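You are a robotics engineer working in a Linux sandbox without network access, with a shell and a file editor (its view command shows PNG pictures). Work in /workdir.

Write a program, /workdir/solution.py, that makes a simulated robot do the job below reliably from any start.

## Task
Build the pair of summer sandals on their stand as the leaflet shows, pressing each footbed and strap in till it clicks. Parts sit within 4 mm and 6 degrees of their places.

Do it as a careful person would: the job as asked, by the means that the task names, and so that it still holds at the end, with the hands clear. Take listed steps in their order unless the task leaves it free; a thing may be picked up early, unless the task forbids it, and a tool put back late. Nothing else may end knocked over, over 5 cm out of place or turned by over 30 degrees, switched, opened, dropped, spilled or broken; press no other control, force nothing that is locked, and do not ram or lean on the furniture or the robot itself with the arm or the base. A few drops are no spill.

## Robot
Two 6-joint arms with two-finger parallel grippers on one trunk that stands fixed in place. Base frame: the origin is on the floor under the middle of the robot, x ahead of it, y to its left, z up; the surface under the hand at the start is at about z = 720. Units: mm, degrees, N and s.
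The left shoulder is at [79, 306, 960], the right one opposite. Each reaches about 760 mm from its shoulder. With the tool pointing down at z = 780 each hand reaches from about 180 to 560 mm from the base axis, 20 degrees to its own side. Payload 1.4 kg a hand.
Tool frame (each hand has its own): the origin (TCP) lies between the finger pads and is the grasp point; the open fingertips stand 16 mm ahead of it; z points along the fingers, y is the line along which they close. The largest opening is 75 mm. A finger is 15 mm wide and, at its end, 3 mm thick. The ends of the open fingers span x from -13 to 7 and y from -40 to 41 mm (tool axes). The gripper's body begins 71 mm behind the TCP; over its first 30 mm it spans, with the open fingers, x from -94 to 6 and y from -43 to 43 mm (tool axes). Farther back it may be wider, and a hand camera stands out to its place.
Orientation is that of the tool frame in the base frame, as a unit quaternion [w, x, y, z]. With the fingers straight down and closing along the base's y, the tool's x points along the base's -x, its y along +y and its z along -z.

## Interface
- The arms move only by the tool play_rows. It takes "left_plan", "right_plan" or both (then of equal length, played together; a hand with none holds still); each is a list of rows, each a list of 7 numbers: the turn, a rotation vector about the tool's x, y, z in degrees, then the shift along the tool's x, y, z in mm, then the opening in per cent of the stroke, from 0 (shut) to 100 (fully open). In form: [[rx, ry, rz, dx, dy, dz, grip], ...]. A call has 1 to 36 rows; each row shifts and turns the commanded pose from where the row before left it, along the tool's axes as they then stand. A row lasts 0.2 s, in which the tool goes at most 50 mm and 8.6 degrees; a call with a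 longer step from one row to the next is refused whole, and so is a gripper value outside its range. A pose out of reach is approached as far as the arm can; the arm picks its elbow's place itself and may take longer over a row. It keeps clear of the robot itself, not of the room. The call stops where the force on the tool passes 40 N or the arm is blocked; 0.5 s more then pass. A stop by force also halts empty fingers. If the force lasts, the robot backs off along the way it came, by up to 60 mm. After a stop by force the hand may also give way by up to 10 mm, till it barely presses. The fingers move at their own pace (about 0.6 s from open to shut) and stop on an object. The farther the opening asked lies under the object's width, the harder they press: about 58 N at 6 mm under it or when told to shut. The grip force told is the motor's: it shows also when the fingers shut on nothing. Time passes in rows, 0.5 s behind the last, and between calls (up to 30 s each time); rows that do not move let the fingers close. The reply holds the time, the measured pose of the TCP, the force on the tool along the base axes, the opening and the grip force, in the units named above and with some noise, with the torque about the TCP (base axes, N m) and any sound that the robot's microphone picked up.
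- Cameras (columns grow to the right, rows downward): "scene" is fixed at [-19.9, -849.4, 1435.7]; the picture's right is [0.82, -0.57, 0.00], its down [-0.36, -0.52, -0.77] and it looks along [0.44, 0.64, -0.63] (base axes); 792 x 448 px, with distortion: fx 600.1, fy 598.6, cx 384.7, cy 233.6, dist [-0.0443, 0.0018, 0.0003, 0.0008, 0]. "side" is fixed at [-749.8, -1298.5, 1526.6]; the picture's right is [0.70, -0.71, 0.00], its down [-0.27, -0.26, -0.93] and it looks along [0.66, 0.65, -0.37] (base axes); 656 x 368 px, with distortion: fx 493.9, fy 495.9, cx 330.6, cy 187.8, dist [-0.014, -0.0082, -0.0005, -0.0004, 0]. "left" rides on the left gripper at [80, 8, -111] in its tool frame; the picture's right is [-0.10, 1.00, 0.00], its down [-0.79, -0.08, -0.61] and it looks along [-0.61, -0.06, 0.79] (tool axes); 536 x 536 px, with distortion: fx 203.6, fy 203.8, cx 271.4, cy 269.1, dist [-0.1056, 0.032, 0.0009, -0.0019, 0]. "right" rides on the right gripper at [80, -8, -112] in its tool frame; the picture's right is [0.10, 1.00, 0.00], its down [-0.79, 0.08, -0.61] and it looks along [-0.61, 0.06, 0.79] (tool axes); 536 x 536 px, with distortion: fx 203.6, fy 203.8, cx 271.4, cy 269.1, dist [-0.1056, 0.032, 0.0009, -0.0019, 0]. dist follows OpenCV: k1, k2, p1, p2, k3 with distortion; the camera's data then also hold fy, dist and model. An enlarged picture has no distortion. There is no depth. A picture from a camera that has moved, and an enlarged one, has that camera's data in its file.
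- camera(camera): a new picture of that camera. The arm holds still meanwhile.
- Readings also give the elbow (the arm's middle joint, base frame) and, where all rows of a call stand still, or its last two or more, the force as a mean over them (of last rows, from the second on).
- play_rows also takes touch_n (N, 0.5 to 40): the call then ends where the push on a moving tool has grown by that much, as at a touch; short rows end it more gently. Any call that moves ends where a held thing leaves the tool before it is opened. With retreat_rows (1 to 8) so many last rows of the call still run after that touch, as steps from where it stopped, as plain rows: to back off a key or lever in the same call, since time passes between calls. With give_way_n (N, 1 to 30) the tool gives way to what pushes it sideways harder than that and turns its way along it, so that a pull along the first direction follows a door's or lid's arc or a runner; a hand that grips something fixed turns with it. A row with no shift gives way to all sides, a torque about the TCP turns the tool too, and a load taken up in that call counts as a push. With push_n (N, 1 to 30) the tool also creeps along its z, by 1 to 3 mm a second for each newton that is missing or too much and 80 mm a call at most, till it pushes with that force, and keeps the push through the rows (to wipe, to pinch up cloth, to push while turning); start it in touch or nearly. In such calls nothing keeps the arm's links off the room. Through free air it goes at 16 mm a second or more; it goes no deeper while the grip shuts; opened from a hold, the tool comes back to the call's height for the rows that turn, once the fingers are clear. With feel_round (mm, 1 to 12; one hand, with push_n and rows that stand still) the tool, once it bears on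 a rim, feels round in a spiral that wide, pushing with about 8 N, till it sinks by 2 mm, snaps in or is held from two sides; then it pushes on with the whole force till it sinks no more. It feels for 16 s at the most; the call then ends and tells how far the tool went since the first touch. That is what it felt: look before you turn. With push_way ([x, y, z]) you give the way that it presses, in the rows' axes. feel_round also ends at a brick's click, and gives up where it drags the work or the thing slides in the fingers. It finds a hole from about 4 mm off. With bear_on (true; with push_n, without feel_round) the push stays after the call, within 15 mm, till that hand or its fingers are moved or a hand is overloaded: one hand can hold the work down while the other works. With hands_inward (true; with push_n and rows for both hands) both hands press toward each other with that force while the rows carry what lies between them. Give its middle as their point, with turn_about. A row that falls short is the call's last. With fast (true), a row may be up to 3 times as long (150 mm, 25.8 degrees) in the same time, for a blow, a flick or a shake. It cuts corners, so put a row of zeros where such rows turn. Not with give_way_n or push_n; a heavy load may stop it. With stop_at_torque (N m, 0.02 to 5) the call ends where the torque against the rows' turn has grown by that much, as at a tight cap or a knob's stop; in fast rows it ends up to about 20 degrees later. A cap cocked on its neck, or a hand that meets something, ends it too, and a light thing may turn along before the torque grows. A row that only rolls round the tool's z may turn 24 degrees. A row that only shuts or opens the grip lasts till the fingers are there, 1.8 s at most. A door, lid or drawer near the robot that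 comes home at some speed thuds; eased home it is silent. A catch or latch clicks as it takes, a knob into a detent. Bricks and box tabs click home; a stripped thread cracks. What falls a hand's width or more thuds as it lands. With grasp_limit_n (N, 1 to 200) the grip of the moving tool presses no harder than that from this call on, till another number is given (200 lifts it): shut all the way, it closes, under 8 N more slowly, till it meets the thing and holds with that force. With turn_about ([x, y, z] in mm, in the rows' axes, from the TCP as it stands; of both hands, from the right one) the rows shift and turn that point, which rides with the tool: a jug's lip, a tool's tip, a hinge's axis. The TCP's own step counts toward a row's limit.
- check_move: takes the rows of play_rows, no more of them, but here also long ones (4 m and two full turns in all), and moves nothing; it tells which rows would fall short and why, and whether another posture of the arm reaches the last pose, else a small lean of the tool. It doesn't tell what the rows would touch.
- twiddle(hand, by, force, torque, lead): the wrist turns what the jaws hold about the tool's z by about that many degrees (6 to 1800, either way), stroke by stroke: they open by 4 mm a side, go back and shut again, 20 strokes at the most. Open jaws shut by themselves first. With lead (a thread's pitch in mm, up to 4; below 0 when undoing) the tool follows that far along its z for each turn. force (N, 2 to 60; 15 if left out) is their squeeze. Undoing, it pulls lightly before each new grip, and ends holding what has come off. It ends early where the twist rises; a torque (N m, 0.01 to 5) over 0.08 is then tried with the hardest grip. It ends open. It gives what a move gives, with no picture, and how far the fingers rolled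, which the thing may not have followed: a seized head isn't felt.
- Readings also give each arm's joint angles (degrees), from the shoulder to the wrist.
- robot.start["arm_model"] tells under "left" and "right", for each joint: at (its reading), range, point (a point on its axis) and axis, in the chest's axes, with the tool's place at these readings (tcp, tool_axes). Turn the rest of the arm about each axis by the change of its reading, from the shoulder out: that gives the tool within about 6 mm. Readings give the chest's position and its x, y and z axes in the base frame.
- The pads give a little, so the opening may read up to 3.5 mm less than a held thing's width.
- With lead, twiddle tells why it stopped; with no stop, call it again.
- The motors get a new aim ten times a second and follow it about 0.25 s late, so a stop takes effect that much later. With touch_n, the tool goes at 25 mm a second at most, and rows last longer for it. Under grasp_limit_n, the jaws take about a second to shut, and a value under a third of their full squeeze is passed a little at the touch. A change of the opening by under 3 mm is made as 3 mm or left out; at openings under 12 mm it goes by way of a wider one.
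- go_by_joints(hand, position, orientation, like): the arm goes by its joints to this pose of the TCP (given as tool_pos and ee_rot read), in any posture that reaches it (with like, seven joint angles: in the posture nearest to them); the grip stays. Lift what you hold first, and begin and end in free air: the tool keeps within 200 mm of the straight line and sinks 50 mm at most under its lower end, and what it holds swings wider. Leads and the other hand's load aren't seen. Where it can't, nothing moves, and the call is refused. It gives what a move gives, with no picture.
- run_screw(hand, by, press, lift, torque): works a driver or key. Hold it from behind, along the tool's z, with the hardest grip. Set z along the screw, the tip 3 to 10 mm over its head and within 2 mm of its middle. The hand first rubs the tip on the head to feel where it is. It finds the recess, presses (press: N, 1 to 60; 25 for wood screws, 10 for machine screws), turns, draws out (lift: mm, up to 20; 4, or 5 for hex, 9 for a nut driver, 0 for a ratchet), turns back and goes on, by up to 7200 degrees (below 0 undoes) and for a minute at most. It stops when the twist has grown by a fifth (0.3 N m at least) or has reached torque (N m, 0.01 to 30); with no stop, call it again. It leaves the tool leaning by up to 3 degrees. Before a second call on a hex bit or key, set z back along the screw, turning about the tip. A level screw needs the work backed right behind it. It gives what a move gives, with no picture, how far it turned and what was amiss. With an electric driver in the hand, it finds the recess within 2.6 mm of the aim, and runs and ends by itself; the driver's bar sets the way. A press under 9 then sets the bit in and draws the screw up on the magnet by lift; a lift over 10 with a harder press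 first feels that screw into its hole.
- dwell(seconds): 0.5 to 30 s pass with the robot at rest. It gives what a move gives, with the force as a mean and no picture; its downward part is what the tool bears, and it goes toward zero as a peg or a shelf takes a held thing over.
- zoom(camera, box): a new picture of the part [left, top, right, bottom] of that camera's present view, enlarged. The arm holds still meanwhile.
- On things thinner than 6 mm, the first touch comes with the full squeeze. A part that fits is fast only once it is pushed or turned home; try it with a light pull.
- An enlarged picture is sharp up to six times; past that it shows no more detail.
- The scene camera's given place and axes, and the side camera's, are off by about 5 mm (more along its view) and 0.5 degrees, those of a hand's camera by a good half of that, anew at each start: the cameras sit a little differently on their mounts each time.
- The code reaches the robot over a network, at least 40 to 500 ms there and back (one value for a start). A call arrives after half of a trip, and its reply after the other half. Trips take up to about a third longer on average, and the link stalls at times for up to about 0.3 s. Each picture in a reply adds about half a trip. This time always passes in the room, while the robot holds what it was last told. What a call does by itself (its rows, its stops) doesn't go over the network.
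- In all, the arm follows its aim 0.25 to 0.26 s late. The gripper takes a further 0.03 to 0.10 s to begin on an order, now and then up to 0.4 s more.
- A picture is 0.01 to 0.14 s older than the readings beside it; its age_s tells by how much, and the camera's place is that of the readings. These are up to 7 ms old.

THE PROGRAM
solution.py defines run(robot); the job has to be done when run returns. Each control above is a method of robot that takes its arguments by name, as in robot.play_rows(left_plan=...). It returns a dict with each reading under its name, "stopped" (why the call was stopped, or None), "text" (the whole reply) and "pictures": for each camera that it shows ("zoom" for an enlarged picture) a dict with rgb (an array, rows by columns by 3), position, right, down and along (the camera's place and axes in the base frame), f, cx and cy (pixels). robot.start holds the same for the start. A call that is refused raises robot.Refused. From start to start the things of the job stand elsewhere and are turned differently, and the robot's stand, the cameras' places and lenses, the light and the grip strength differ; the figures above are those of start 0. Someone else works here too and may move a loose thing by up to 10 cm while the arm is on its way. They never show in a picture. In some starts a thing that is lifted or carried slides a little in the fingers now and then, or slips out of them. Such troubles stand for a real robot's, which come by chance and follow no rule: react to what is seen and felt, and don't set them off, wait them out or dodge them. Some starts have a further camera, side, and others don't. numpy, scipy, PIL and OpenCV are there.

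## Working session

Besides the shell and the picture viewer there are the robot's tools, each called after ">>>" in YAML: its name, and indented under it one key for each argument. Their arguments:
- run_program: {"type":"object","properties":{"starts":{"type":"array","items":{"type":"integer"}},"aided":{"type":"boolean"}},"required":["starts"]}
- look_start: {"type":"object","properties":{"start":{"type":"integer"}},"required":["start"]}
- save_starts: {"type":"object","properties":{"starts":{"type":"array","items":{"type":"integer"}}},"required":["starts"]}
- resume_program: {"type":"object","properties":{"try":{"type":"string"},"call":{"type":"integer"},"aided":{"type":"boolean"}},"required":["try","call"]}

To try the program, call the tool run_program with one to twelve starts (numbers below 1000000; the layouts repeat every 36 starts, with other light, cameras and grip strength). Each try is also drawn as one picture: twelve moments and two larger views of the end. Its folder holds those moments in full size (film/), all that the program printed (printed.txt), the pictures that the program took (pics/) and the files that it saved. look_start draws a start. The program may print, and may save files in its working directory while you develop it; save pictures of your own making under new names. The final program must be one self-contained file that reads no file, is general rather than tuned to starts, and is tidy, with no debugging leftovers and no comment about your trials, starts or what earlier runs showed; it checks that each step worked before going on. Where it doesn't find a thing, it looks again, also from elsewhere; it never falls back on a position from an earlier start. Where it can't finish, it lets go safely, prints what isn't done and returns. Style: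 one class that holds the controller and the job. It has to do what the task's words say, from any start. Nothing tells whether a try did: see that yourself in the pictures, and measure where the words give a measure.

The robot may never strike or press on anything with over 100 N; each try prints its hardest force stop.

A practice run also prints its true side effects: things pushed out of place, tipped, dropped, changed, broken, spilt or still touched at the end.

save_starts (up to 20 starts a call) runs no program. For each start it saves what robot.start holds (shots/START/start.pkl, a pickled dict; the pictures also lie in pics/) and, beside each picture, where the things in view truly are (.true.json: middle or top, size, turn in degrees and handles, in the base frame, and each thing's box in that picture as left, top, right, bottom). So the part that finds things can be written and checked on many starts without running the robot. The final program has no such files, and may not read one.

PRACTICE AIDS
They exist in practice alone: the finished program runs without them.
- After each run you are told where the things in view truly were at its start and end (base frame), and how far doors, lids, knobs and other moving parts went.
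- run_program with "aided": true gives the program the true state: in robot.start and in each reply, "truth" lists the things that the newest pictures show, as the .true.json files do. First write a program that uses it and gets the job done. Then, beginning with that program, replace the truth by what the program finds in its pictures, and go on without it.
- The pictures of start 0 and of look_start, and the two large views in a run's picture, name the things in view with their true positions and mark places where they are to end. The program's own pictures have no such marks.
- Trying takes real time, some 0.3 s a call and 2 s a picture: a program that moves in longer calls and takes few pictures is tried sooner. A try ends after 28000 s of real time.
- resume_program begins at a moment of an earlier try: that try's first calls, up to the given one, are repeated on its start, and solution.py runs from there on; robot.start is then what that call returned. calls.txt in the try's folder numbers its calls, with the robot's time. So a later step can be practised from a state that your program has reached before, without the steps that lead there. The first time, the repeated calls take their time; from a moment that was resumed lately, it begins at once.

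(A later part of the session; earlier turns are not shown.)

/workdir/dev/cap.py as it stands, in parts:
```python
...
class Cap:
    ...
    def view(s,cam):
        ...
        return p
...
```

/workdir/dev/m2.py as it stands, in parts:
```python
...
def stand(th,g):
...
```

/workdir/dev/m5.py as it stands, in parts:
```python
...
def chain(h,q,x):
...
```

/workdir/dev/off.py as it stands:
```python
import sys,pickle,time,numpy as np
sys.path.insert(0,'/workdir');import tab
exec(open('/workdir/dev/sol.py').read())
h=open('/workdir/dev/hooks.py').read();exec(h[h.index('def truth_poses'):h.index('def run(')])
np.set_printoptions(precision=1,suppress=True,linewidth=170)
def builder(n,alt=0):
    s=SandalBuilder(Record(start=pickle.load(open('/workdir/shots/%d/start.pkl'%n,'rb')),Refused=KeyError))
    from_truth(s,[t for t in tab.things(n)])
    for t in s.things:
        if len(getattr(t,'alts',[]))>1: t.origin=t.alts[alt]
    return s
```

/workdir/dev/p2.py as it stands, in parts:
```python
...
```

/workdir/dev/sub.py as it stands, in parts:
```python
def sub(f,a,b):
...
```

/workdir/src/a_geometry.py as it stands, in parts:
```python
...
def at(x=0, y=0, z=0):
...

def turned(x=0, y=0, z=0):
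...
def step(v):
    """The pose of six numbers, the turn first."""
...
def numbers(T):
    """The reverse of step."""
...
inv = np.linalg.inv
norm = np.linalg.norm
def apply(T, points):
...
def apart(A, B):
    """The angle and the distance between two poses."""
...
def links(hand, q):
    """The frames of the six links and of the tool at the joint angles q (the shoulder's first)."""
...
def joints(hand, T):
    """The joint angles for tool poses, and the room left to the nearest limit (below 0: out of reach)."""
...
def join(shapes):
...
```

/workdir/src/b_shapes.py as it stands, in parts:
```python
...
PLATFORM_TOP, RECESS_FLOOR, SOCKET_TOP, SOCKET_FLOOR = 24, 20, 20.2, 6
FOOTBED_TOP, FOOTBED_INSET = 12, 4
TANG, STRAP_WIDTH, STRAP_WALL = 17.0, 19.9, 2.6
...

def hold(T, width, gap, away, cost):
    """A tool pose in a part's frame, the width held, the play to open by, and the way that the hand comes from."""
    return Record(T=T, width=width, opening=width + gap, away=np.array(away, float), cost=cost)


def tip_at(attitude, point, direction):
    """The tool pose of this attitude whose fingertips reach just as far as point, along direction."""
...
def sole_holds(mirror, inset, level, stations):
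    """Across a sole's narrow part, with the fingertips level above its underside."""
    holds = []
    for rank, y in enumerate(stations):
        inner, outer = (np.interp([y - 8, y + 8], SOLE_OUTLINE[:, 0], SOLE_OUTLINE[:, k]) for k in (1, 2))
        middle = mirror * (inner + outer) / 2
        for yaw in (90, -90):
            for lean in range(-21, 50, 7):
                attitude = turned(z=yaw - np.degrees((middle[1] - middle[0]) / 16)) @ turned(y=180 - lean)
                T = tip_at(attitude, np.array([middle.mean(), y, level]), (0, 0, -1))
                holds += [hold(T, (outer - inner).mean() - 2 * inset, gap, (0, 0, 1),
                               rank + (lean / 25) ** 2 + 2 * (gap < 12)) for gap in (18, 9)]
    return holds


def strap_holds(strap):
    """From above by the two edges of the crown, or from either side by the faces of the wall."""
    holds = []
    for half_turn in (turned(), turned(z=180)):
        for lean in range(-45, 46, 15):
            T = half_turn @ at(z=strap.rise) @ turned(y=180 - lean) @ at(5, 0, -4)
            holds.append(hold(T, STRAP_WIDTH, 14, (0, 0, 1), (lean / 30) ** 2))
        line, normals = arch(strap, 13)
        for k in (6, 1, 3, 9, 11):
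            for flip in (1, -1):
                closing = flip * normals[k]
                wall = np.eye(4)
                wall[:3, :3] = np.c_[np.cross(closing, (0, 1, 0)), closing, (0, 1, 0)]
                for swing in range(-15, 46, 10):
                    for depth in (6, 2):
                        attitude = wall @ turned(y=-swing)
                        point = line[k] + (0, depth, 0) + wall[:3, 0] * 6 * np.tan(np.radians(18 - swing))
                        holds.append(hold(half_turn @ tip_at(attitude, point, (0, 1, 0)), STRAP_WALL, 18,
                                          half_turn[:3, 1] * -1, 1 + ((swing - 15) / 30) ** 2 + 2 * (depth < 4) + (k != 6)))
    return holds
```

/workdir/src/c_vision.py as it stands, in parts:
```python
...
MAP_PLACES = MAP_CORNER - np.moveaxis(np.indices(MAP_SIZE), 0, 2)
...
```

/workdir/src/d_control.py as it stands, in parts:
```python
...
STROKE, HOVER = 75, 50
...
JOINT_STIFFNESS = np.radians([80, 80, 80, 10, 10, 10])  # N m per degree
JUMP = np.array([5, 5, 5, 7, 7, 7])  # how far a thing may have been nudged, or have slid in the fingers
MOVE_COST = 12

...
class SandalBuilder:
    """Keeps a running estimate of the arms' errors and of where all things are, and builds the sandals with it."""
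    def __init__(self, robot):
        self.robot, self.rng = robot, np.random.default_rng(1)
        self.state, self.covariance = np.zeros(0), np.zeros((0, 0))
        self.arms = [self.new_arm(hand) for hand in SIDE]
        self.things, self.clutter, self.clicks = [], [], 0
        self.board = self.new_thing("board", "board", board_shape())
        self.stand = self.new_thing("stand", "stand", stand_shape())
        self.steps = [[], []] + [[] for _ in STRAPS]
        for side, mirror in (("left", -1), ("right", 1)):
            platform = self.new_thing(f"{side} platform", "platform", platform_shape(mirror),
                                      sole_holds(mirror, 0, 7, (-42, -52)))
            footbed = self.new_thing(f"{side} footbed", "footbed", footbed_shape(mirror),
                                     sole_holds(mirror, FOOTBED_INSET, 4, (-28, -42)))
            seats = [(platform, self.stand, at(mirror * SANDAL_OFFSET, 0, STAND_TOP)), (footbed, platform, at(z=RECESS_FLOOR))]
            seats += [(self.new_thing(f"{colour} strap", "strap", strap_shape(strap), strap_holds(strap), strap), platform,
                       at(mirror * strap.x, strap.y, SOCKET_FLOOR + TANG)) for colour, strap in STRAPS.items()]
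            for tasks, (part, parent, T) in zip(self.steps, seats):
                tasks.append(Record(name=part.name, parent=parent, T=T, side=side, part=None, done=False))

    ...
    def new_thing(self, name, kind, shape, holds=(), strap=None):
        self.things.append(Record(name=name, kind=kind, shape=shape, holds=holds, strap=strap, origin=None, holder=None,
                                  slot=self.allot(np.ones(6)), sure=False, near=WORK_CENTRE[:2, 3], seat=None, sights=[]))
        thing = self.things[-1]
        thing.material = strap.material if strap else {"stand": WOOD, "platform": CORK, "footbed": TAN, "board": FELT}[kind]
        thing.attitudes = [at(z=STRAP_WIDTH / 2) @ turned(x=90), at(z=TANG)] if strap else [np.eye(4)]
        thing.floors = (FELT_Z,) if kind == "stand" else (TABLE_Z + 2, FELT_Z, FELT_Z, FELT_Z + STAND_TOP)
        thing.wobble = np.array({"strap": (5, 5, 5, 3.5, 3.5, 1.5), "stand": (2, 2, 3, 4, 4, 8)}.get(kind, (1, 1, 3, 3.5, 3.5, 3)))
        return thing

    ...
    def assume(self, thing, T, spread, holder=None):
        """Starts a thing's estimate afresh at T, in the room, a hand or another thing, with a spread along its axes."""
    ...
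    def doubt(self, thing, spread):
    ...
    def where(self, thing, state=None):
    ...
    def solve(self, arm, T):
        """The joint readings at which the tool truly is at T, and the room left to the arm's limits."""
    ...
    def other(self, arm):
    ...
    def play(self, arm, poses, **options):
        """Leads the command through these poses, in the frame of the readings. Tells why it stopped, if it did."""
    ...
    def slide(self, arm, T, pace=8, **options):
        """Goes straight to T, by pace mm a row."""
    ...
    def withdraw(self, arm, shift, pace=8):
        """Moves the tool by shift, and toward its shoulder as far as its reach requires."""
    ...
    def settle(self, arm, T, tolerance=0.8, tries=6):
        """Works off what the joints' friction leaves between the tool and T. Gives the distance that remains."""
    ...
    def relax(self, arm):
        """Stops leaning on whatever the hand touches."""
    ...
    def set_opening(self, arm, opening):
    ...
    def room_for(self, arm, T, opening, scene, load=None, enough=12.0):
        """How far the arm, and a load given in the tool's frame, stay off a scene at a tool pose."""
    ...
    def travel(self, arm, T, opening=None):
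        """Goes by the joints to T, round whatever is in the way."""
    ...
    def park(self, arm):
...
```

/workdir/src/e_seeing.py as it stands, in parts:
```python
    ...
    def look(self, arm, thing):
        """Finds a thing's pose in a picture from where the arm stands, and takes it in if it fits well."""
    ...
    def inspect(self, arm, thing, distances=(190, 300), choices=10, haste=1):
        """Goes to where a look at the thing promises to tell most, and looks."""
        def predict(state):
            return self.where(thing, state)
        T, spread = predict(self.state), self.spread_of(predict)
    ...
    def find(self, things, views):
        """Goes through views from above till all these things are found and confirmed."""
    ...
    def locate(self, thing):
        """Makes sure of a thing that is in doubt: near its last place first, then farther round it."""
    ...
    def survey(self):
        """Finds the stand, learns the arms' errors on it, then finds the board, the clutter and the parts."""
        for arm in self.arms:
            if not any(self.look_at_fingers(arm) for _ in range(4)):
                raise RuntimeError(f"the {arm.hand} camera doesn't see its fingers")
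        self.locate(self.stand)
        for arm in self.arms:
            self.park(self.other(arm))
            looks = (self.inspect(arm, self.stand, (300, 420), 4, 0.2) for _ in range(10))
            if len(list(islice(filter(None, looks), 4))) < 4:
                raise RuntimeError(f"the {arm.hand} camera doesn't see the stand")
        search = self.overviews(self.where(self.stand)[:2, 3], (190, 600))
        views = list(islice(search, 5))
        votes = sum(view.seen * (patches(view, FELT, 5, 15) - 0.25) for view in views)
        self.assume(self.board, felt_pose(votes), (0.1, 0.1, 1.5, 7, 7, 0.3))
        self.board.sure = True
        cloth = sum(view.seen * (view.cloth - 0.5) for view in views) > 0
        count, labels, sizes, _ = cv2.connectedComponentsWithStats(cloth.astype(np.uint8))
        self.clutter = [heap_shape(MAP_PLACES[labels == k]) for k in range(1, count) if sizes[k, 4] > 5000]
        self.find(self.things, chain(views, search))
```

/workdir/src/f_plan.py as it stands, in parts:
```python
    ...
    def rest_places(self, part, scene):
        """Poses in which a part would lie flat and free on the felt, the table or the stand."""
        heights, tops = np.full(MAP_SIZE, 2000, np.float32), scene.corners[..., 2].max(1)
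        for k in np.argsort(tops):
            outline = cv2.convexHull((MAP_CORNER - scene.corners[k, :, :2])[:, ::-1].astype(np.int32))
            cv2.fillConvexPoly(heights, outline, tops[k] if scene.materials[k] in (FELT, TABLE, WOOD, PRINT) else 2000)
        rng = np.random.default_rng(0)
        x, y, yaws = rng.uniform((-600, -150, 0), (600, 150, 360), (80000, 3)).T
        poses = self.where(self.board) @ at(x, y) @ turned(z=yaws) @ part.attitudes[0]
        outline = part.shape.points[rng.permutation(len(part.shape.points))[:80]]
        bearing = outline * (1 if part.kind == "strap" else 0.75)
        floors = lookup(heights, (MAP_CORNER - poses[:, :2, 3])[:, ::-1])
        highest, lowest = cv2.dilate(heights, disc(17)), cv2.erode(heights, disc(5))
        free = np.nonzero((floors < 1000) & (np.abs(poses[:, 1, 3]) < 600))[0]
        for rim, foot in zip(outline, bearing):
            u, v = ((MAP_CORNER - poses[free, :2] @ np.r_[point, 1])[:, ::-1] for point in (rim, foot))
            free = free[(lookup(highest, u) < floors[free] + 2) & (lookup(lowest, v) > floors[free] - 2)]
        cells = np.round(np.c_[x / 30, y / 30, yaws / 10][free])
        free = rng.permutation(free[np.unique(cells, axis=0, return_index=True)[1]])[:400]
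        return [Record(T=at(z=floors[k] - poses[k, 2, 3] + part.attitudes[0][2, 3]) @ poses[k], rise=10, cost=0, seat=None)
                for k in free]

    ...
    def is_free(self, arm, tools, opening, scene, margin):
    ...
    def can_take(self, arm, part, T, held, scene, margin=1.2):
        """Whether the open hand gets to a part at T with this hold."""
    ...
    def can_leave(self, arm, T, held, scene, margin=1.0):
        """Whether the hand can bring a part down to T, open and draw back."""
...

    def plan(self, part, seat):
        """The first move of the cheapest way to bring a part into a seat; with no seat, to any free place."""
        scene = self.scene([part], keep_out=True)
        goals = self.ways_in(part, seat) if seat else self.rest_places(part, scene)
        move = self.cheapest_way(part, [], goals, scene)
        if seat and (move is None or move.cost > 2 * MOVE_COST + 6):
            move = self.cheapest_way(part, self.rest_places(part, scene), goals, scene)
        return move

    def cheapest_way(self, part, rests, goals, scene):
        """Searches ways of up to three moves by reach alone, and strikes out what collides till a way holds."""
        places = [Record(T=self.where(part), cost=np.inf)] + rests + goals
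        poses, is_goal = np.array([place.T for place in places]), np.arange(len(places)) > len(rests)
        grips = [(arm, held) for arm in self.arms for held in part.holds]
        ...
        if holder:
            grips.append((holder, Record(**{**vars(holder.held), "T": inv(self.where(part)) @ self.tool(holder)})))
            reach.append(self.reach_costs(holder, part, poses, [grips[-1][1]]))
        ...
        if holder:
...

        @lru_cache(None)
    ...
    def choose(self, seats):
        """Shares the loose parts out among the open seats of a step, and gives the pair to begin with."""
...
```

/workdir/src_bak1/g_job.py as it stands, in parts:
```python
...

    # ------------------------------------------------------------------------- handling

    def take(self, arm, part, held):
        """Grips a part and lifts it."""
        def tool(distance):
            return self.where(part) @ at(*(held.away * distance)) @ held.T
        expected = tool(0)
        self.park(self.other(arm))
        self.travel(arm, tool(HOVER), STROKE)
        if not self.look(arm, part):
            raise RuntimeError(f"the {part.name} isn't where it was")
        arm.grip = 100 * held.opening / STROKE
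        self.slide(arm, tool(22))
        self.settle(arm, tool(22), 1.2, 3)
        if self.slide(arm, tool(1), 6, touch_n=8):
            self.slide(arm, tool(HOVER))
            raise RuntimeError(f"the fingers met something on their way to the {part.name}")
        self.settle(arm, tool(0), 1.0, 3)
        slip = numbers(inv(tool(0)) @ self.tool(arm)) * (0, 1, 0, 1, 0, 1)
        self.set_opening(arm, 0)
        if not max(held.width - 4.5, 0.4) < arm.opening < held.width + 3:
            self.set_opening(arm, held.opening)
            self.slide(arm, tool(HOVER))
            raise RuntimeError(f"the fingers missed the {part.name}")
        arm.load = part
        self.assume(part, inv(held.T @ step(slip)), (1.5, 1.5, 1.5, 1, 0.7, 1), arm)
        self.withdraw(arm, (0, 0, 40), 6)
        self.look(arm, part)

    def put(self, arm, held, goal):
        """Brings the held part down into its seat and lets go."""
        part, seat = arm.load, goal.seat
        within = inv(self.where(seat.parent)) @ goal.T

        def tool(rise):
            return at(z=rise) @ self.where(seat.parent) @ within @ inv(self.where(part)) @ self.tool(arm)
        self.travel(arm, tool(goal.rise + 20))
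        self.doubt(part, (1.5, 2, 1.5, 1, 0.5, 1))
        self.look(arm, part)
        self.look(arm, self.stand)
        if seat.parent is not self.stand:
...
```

```bash
cd /workdir/dev && python3 - <<'EOF'
from sub import sub
sub('src/b_shapes.py','''def hold(T, width, gap, away, cost):
    """A tool pose in a part's frame, the width held, the play to open by, and the way that the hand comes from."""
    return Record(T=T, width=width, opening=width + gap, away=np.array(away, float), cost=cost)
''','''def hold(T, width, gap, away, cost, skew=np.eye(4)):
    """A tool pose in a part's frame, the width held, the play to open by, and the way that the hand comes from.

    With a skew the hand comes at the part askew, and the part turns square to the fingers as they shut.
    """
    return Record(T=skew @ T, square=T, width=width, opening=width + gap, away=np.array(away, float), cost=cost)
''')
sub('src/b_shapes.py','''        middle = mirror * (inner + outer) / 2
        for yaw in (90, -90):
            for lean in range(-21, 50, 7):
                attitude = turned(z=yaw - np.degrees((middle[1] - middle[0]) / 16)) @ turned(y=180 - lean)
                T = tip_at(attitude, np.array([middle.mean(), y, level]), (0, 0, -1))
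                holds += [hold(T, (outer - inner).mean() - 2 * inset, gap, (0, 0, 1),
                               rank + (lean / 25) ** 2 + 2 * (gap < 12)) for gap in (18, 9)]
''','''        middle, width = mirror * (inner + outer) / 2, (outer - inner).mean() - 2 * inset
        point = np.array([middle.mean(), y, level])
        for yaw, lean in product((90, -90), range(-21, 57, 7)):
            attitude = turned(z=yaw - np.degrees((middle[1] - middle[0]) / 16)) @ turned(y=180 - lean)
            T, cost = tip_at(attitude, point, (0, 0, -1)), rank + (lean / 25) ** 2
            holds += [hold(T, width, 18, (0, 0, 1), cost), hold(T, width, 9, (0, 0, 1), cost + 2)]
            if lean > 40:
                holds += [hold(T, width, 21, (0, 0, 1), cost + 10 + abs(skew) / 2, at(*point) @ turned(z=skew) @ at(*-point))
                          for skew in (-16, -9, 9, 16)]
''')
sub('src/b_shapes.py','''        for k in (6, 1, 3, 9, 11):
            for flip in (1, -1):
                closing = flip * normals[k]
                wall = np.eye(4)
                wall[:3, :3] = np.c_[np.cross(closing, (0, 1, 0)), closing, (0, 1, 0)]
                for swing in range(-15, 46, 10):
                    for depth in (6, 2):
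                        attitude = wall @ turned(y=-swing)
                        point = line[k] + (0, depth, 0) + wall[:3, 0] * 6 * np.tan(np.radians(18 - swing))
                        holds.append(hold(half_turn @ tip_at(attitude, point, (0, 1, 0)), STRAP_WALL, 18,
                                          half_turn[:3, 1] * -1, 1 + ((swing - 15) / 30) ** 2 + 2 * (depth < 4) + (k != 6)))
''','''        for k, flip, swing, depth in product((6, 1, 3, 9, 11), (1, -1), range(-15, 56, 10), (6, 2)):
            wall = np.eye(4)
            wall[:3, :3] = np.c_[np.cross(flip * normals[k], (0, 1, 0)), flip * normals[k], (0, 1, 0)]
            point = line[k] + (0, depth, 0) + wall[:3, 0] * 6 * np.tan(np.radians(18 - swing))
            holds.append(hold(half_turn @ tip_at(wall @ turned(y=-swing), point, (0, 1, 0)), STRAP_WALL, 18,
                              -half_turn[:3, 1], 1 + ((swing - 15) / 25) ** 2 + 2 * (depth < 4) + (k != 6)))
''')
sub('src/f_plan.py','''        rng = np.random.default_rng(0)
''','''        heights[~self.surveyed] = 2000
        rng = np.random.default_rng(0)
''')
sub('src/f_plan.py','''        return [Record(T=at(z=floors[k] - poses[k, 2, 3] + part.attitudes[0][2, 3]) @ poses[k], rise=10, cost=0, seat=None)
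                for k in free]''','''        lifts = floors - self.where(self.board)[2, 3]
        return [Record(T=at(z=lifts[k]) @ poses[k], rise=10, cost=2 * (abs(lifts[k]) > 3), seat=None) for k in free]''')
sub('src/e_seeing.py','''        self.find(self.things, chain(views, search))''','''        self.surveyed = np.any([view.seen for view in views], 0)
        self.find(self.things, chain(views, search))''')
sub('src/d_control.py',"self.things, self.clutter, self.clicks = [], [], 0","self.things, self.clutter, self.surveyed, self.clicks = [], [], None, 0")
sub('src/d_control.py',"side=side, part=None, done=False))","side=side, clicked=False, done=False))")
sub('dev/off.py',"    return s","    s.surveyed=np.abs(MAP_PLACES[...,1]-s.board.origin[1,3]+80)<540\n    return s")
open('/workdir/src/g_job.py','w').write('''
    # ------------------------------------------------------------------------- handling

    def take(self, arm, part, held):
        """Grips a part and lifts it."""
        def tool(distance):
            return self.where(part) @ at(*(held.away * distance)) @ held.T
        self.park(self.other(arm))
        self.travel(arm, tool(HOVER), STROKE)
        self.doubt(part, (1, 1, 1, 1, 1, 1))
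        part.sure = False
        if not self.look(arm, part):
            raise RuntimeError(f"the {part.name} isn't where it was")
        if not self.can_take(arm, part, self.where(part), held, self.scene([part]), -0.8):
            raise RuntimeError(f"there is no room for the fingers at the {part.name}")
        arm.grip = 100 * held.opening / STROKE
        self.slide(arm, tool(22))
        self.settle(arm, tool(22), 1.2, 3)
        if self.slide(arm, tool(1), 6, touch_n=8) and apart(self.tool(arm), tool(0))[1] > 4:
            raise RuntimeError(f"the fingers met something on their way to the {part.name}")
        self.settle(arm, tool(0), 1.0, 3)
        slip = numbers(inv(tool(0)) @ self.tool(arm)) * (0, 1, 0, 1, 0, 1)
        self.set_opening(arm, 0)
        if not max(held.width - 4.5, 1.2) < arm.opening < held.width + 3.5:
            self.set_opening(arm, held.opening)
            raise RuntimeError(f"the fingers missed the {part.name}")
        arm.load, arm.held, part.sure = part, held, True
        self.assume(part, inv(held.square @ step(slip)), (1.5, 1.5, 1.5, 1, 0.7, 1), arm)
        self.withdraw(arm, (0, 0, 40), 6)
        self.doubt(part, 0.5 * SLIDE)
        self.look(arm, part)

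    def watch(self, eyes, part, base, slide):
        """Looks with these arms at a held part and at what it goes into."""
        self.doubt(part, slide * SLIDE)
        if not any([self.look(eye, base) for eye in eyes]):
            self.stand.sure = base.sure = False
            raise RuntimeError(f"the {base.name} isn't where it was")
        if not any([self.look(eye, part) for eye in eyes]):
            raise RuntimeError(f"can't see how the {part.name} sits in the fingers")

    def put(self, arm, goal):
        """Brings the held part down to its goal and lets go."""
        part, seat, eyes = arm.load, goal.seat, [arm]
        base = seat.parent if seat else self.board
        within = inv(self.where(base)) @ goal.T

        def tool(rise):
            return at(z=rise) @ self.where(base) @ within @ inv(self.where(part)) @ self.tool(arm)
        self.park(self.other(arm))
        self.travel(arm, tool(goal.rise + 20))
        self.doubt(part, SLIDE)
        seen = self.look(arm, part)
        if seat:
            seen &= self.look(arm, self.stand)
            if part.kind == "strap" or not seen:
                self.inspect(self.other(arm), part)
                self.look(self.other(arm), self.stand)
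                eyes.append(self.other(arm))
            self.watch(eyes, part, base, 0)
        if not self.can_leave(arm, self.where(base) @ within, self.hold_in(arm), self.scene([part]), -1):
            raise RuntimeError(f"the {part.name} can't be put down as it is held")
        clicks = self.clicks
        for _ in range(4):
            self.slide(arm, tool(goal.rise))
            self.settle(arm, tool(goal.rise))
            if seat:
                self.watch(eyes, part, base, 0.3)
                self.settle(arm, tool(goal.rise))
            self.slide(arm, tool(-4), 3, touch_n=8)
            if seat:
                self.watch(eyes, part, base, 0.5)
            if not seat or self.clicks > clicks or self.is_in(part, seat):
                break
        else:
            raise RuntimeError(f"the {part.name} doesn't go in")
        self.relax(arm)
        away, arm.load = self.where(part)[:3, :3] @ arm.held.away, None
        self.set_opening(arm, arm.held.opening)
        if seat:
            self.assume(part, seat.T @ at(z=0 if part.kind == "platform" else 2), (2, 2, 1, 1, 1, 2), base)
            seat.clicked = self.clicks > clicks
        else:
            self.assume(part, self.where(base) @ within, (2, 2, 2, 2, 2, 1.5))
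        part.sure = False
        self.withdraw(arm, 30 * away, 6)
        self.withdraw(arm, (0, 0, 30))
        self.set_opening(arm, STROKE)
        part.sure = any([self.look(eye, part) for eye in eyes])

    def is_in(self, part, seat):
        """Whether a part is so far into its seat that it needs pressing at most."""
        T = inv(self.where(seat.parent) @ seat.T) @ self.where(part)
        if part.kind == "strap":
            tips = apply(T, [(end * part.strap.half, 0, -TANG) for end in (1, -1)])
            return (np.abs(np.abs(tips[:, :2]) - (part.strap.half, 0)).max() < 5.5 and T[2, 2] > 0.9
                    and tips[:, 2].max() + TANG < SOCKET_TOP - SOCKET_FLOOR - 1.5)
        ends = np.array([(0, -110, 0), (-40, 70, 0), (40, 70, 0)])
        misses = np.abs(apply(T, ends) - ends)
        return misses[:, :2].max() < 4 and misses[:, 2].max() < (4.5 if part.kind == "platform" else 8)

    def press(self, part, spot):
        """Presses straight down on a spot of a part with the shut fingertips. Tells whether it clicked."""
        spot, scene, options = apply(self.where(part), spot), self.scene([part], keep_out=True), []
        for arm, yaw, lean in product(self.arms, range(-80, 81, 20), range(-10, 51, 10)):
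            T = tip_at(turned(z=yaw) @ turned(y=180 - lean), spot, (0, 0, -1))
            room = self.solve(arm, at(z=[25, 0]) @ T)[1].min()
            if room > 3:
                options.append((40 / room + (lean / 20) ** 2 + apart(self.tool(arm), T)[1] / 300, arm, T))
        for _, arm, T in sorted(options, key=lambda option: option[0]):
            if self.is_free(arm, at(z=[25, -7]) @ T, 0, scene, 1):
                break
        else:
            raise RuntimeError(f"no hand gets at the {part.name}")
        T = inv(self.where(part)) @ T
        self.park(self.other(arm))
        self.travel(arm, at(z=30) @ self.where(part) @ T, STROKE if arm.grip > 90 else None)
        self.look(arm, self.stand)
        self.look(arm, part)
        T, clicks, arm.grip = self.where(part) @ T, self.clicks, 0
        self.slide(arm, at(z=8) @ T, 4)
        self.settle(arm, at(z=8) @ T, 1.5, 3)
        self.slide(arm, T, 4)
        q = joints(arm.hand, arm.command)[0]
        heights = links(arm.hand, q + 0.01 * np.eye(7, 6, -1))[-1][:, 2] @ (0, 0, 15.5, 1)
        give = (heights[0] - heights[1:]) / np.radians(0.01) / 1000 / JOINT_STIFFNESS
        for force in range(8, 50, 5):
            # Each soft joint is aimed past the spot by what it gives, so that the push goes straight down.
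            stopped = self.play(arm, links(arm.hand, q + np.outer((force - 2.5, force, force), give))[-1])
            if stopped or self.clicks > clicks or arm.force[2] > 33 or norm((self.tool(arm) - T)[:2, 3]) > 9:
                break
        self.play(arm, links(arm.hand, q + np.outer((0.5 * force, 0), give))[-1])
        self.slide(arm, at(z=25) @ T)
        return self.clicks > clicks

    def back_off(self):
        """Takes the hands off whatever they are at."""
        for arm in self.arms:
            self.relax(arm)
            tool = self.tool(arm)
            if self.room_for(arm, tool, arm.opening, self.scene([arm.load]), enough=20) < 20:
                if arm.load is None:
                    self.withdraw(arm, -30 * tool[:3, 2])
                self.withdraw(arm, (0, 0, 35))

    # ------------------------------------------------------------------------- the job

    def advance(self, part, seat):
        """Does the next thing toward getting a part into its seat."""
        for thing in self.things:
            if not thing.sure:
                self.locate(thing)
        if not any(arm.load is part for arm in self.arms) and self.is_in(part, seat) and part.presses < 3:
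            if part.kind != "platform" and not seat.clicked:
                part.presses += 1
                spot = (0, 0, part.strap.rise + STRAP_WALL / 2) if part.strap else (0, (-20, 50, -70)[part.presses - 1], FOOTBED_TOP)
                if not self.press(part, spot):
                    part.sure = False
                    raise RuntimeError(f"the {part.name} didn't click")
                self.assume(part, seat.T, (0.3, 0.3, 0.3, 0.3, 0.3, 0.3), seat.parent)
            part.seat, seat.done = seat, True
            return
        move = self.plan(part, seat)
        if move is None:
            part.sure = any(arm.load is part for arm in self.arms)
            raise RuntimeError(f"no way to bring the {part.name} to its place")
        try:
            if move.arm.load is part:
                self.put(move.arm, move.goal)
                part.presses = 0
            else:
                self.take(move.arm, part, move.held)
        except RuntimeError:
            move.held.cost += 3
            raise

    def set_down(self):
        """Lays whatever is held on a free place."""
        for arm in self.arms:
            move = self.plan(arm.load, None) if arm.load is not None else None
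            if move:
                self.put(arm, move.goal)

    def mount(self, part, seat):
        """Gets a part into its seat, and starts over from what is seen whenever something goes wrong."""
        troubles = 0
        for _ in range(40):
            try:
                if troubles % 4 == 3:
                    self.set_down()
                self.advance(part, seat)
            except (RuntimeError, self.robot.Refused) as trouble:
                print(f"{seat.side} sandal: {trouble}")
                troubles += 1
                self.back_off()
            if seat.done:
                return
            if troubles == 14:
                break
        raise RuntimeError(f"gave up on the {part.name}")

    def build(self):
        try:
            self.survey()
            for seats in self.steps:
                while not all(seat.done for seat in seats):
                    self.mount(*self.choose([seat for seat in seats if not seat.done]))
        except (RuntimeError, self.robot.Refused) as trouble:
            print(f"Stopping: {trouble}")
        self.back_off()
        self.set_down()
        for arm in self.arms:
            self.park(arm)
        missing = [f"{seat.name} ({seat.side} sandal)" for seats in self.steps for seat in seats if not seat.done]
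        print("Not done: " + ", ".join(missing) if missing else "Both sandals are built.")


def run(robot):
    SandalBuilder(robot).build()
''')
sub('src/d_control.py',"MOVE_COST = 12","SLIDE = np.array([1.5, 3, 1.5, 2, 0.5, 2])  # how far a held part tends to give, in the tool's axes\nMOVE_COST = 12")
sub('src/d_control.py',"seat=None, sights=[]))","seat=None, presses=0, sights=[]))")
sub('src/f_plan.py','''            grips.append((holder, Record(**{**vars(holder.held), "T": inv(self.where(part)) @ self.tool(holder)})))''','''            grips.append((holder, self.hold_in(holder)))''')
sub('src/f_plan.py','''    def plan(self, part, seat):''','''    def hold_in(self, arm):
        """The arm's hold on its load as it has turned out."""
        return Record(**{**vars(arm.held), "T": inv(self.where(arm.load)) @ self.tool(arm)})

    def plan(self, part, seat):''')
EOF
sh build.sh; export OMP_NUM_THREADS=1; (timeout 570 python3 p2.py $(seq 0 2 35) > /tmp/p0 & timeout 570 python3 p2.py $(seq 1 2 35) > /tmp/p1; wait); cat /tmp/p0 /tmp/p1 | sort -n | sed 's/,7[0-9][0-9])/)/g'
```

```text
0 lp:l1 rp:r1 rf:l5 lf:r1 rs:r22>(375,114)l7 rs:l4 ws:l4 ws:r2 bs:r2 bs:r2 6s
1 lp:l1 rp:r1 lf:r35>(529,-364)r2 rf:l4 rs:l21>(394,333)l6 rs:r8 ws:r6 ws:l4 bs:l2 bs:r2 9s
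2 lp:l1 rp:r1 rf:l5 lf:r1 rs:r9 rs:l5 ws:r19>(322,130)l4 ws:l3 bs:l2 bs:r2 5s
3 lp:l1 rp:r1 lf:r3 rf:l3 rs:r22>(488,-243)r7 rs:l10 ws:r4 ws:l4 bs:r3 bs:l3 9s
4 lp:l1 rp:r1 lf:r4 rf:l2 rs:r7 rs:l7 ws:r5 ws:l5 bs:l2 bs:r2 2s
5 lp:l17>(476,226)l4 rp:l8 lf:r17>(312,96)l4 rf:l1 rs:l10 rs:r3 ws:l19>(447,396)l3 ws:r9 bs:l4 bs:l2 9s
6 lp:l1 rp:r1 lf:r17>(525,-344)r2 rf:l3 rs:r9 rs:l9 ws:r7 ws:l4 bs:r2 bs:l2 4s
7 lp:l1 rp:r1 rf:l4 lf:r3 rs:r16 rs:l12 ws:r6 ws:l4 bs:l3 bs:r3 4s
8 lp:l3 rp:r1 lf:r19>(542,-317)r4 rf:l5 rs:r9 rs:l7 ws:r4 ws:l4 bs:r5 bs:r3 2s
9 lp:l1 rp:r1 rf:l6 lf:r1 rs:r9 rs:l7 ws:r10 ws:r4 bs:r2 bs:r2 2s
10 lp:l1 rp:r1 rf:l19>(540,267)l4 lf:r2 rs:r24>(526,-236)r7 rs:l7 ws:r5 ws:l4 bs:l3 bs:r2 8s
11 lp:l4 rp:r1 rf:l9 lf:r2 rs:r24>(484,-365)r7 rs:l10 ws:r6 ws:l4 bs:r4 bs:r3 6s
12 lp:l1 rp:r1 rf:l4 lf:r1 rs:r10 rs:l3 ws:r7 ws:l4 bs:l2 bs:r2 1s
13 lp:l2 rp:r1 rf:l5 lf:r2 rs:r8 rs:l7 ws:l6 ws:r5 bs:l3 bs:r2 2s
14 lp:l1 rp:r1 rf:l4 lf:r1 rs:r10 rs:l3 ws:r10 ws:l5 bs:l2 bs:r2 1s
15 lp:l1 rp:r1 rf:l4 lf:r2 rs:r9 rs:l5 ws:r8 ws:l4 bs:l2 bs:r2 2s
16 lp:l1 rp:r1 rf:l3 lf:r1 rs:r10 rs:l4 ws:l7 ws:r6 bs:r2 bs:l2 1s
17 lp:l1 rp:r1 rf:l15>(320,164)r2 lf:r1 rs:r10 rs:l6 ws:r9 ws:l9 bs:l2 bs:r2 4s
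18 rp:r1 lp:l1 lf:r1 rf:l1 rs:r8 rs:l2 ws:r7 ws:l7 bs:l2 bs:r2 1s
19 lp:l1 rp:r1 rf:l3 lf:r1 rs:r10 rs:l5 ws:r7 ws:l5 bs:l2 bs:r2 1s
20 lp:l1 rp:r1 rf:l5 lf:r1 rs:r23>(323,62)l8 rs:l7 ws:l21>(379,63)l4 ws:r10 bs:r2 bs:r2 12s
21 lp:l1 rp:r1 rf:l6 lf:r1 rs:r16 rs:l9 ws:l10 ws:r7 bs:r2 bs:r2 5s
22 rp:r17>(342,-61)l2 lp:r31>(494,-325)r16>(340,-382)r1 rf:l16>(431,180)l2 lf:r15>(413,-409)r1 rs:r19>(401,94)l4 rs:l2 ws:r12 ws:l8 bs:r2 bs:r2 8s
23 lp:l1 rp:r1 rf:l5 lf:r1 rs:r13 rs:l4 ws:r6 ws:l4 bs:l2 bs:r2 1s
24 lp:l1 rp:r1 rf:l2 lf:r1 rs:r7 rs:l4 ws:r6 ws:l5 bs:r2 bs:l2 1s
25 lp:l1 rp:r1 rf:l2 lf:r2 rs:l7 rs:r7 ws:l7 ws:r6 bs:r2 bs:l2 2s
26 lp:l2 rp:r1 rf:l7 lf:r1 rs:r23>(393,114)l7 rs:l7 ws:r9 ws:l4 bs:r2 bs:r2 6s
27 lp:l1 rp:r1 lf:r18>(489,-262)r4 rf:l3 rs:r7 rs:l7 ws:l6 ws:r4 bs:r3 bs:l3 2s
28 lp:l17>(386,-17)r1 rp:r1 rf:l3 lf:r1 rs:l22>(461,179)l7 rs:r7 ws:r8 ws:l5 bs:l2 bs:r2 8s
29 lp:l2 rp:r1 rf:l15>(410,79)r2 lf:r1 rs:l25>(376,173)l7 rs:r8 ws:r10 ws:l5 bs:r3 bs:r2 7s
30 lp:l17>(389,18)r1 rp:r1 lf:r2 rf:l2 rs:l12 rs:r7 ws:r20>(443,-304)r5 ws:l6 bs:r2 bs:l2 4s
31 lp:l1 rp:r1 rf:l3 lf:r3 rs:l11 rs:r10 ws:l9 ws:r6 bs:l4 bs:r3 2s
32 lp:l2 rp:r1 rf:l6 lf:r1 rs:l11 rs:r10 ws:r6 ws:l6 bs:r2 bs:r2 2s
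33 lp:l4 rp:r1 rf:l8 lf:r2 rs:l10 rs:r10 ws:r6 ws:l6 bs:r4 bs:r3 1s
34 lp:l1 rp:r1 rf:l7 lf:r1 rs:r11 rs:l3 ws:r21>(260,130)l7 ws:l19>(308,115)l4 bs:r2 bs:r2 14s
35 lp:l1 rp:r1 rf:l4 lf:r2 rs:r10 rs:l7 ws:l18>(425,185)l4 ws:r5 bs:l3 bs:r3 7s
```

```bash
cd /workdir && wc -l src/*.py dev/*.py && cat dev/build.sh
```

```text
   185 src/a_geometry.py
   204 src/b_shapes.py
   258 src/c_vision.py
   286 src/d_control.py
   211 src/e_seeing.py
   131 src/f_plan.py
   219 src/g_job.py
    60 dev/bund.py
    63 dev/cap.py
    14 dev/crop.py
    27 dev/det1.py
    35 dev/det2.py
    17 dev/det2s.py
    18 dev/det3.py
    12 dev/dv.py
    32 dev/exp.py
    28 dev/fit0.py
    66 dev/hooks.py
    62 dev/kin.py
    26 dev/m1.py
    33 dev/m2.py
    39 dev/m3.py
    24 dev/m4.py
    34 dev/m5.py
    66 dev/m6.py
    31 dev/m7.py
    19 dev/mont.py
    12 dev/off.py
    24 dev/ov.py
    14 dev/p1.py
    22 dev/p2.py
    14 dev/p3.py
    31 dev/p4.py
    19 dev/pal.py
    29 dev/r1.py
    17 dev/sf1.py
    29 dev/sf2.py
    32 dev/sf3.py
    19 dev/sf4.py
    43 dev/shapefit.py
  1494 dev/sol.py
     2 dev/sub.py
    46 dev/t1.py
    59 dev/vis0.py
  4106 total
cd /workdir; cat src/[a-z]_*.py > dev/sol.py; cat dev/sol.py dev/hooks.py dev/exp.py > solution.py
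```

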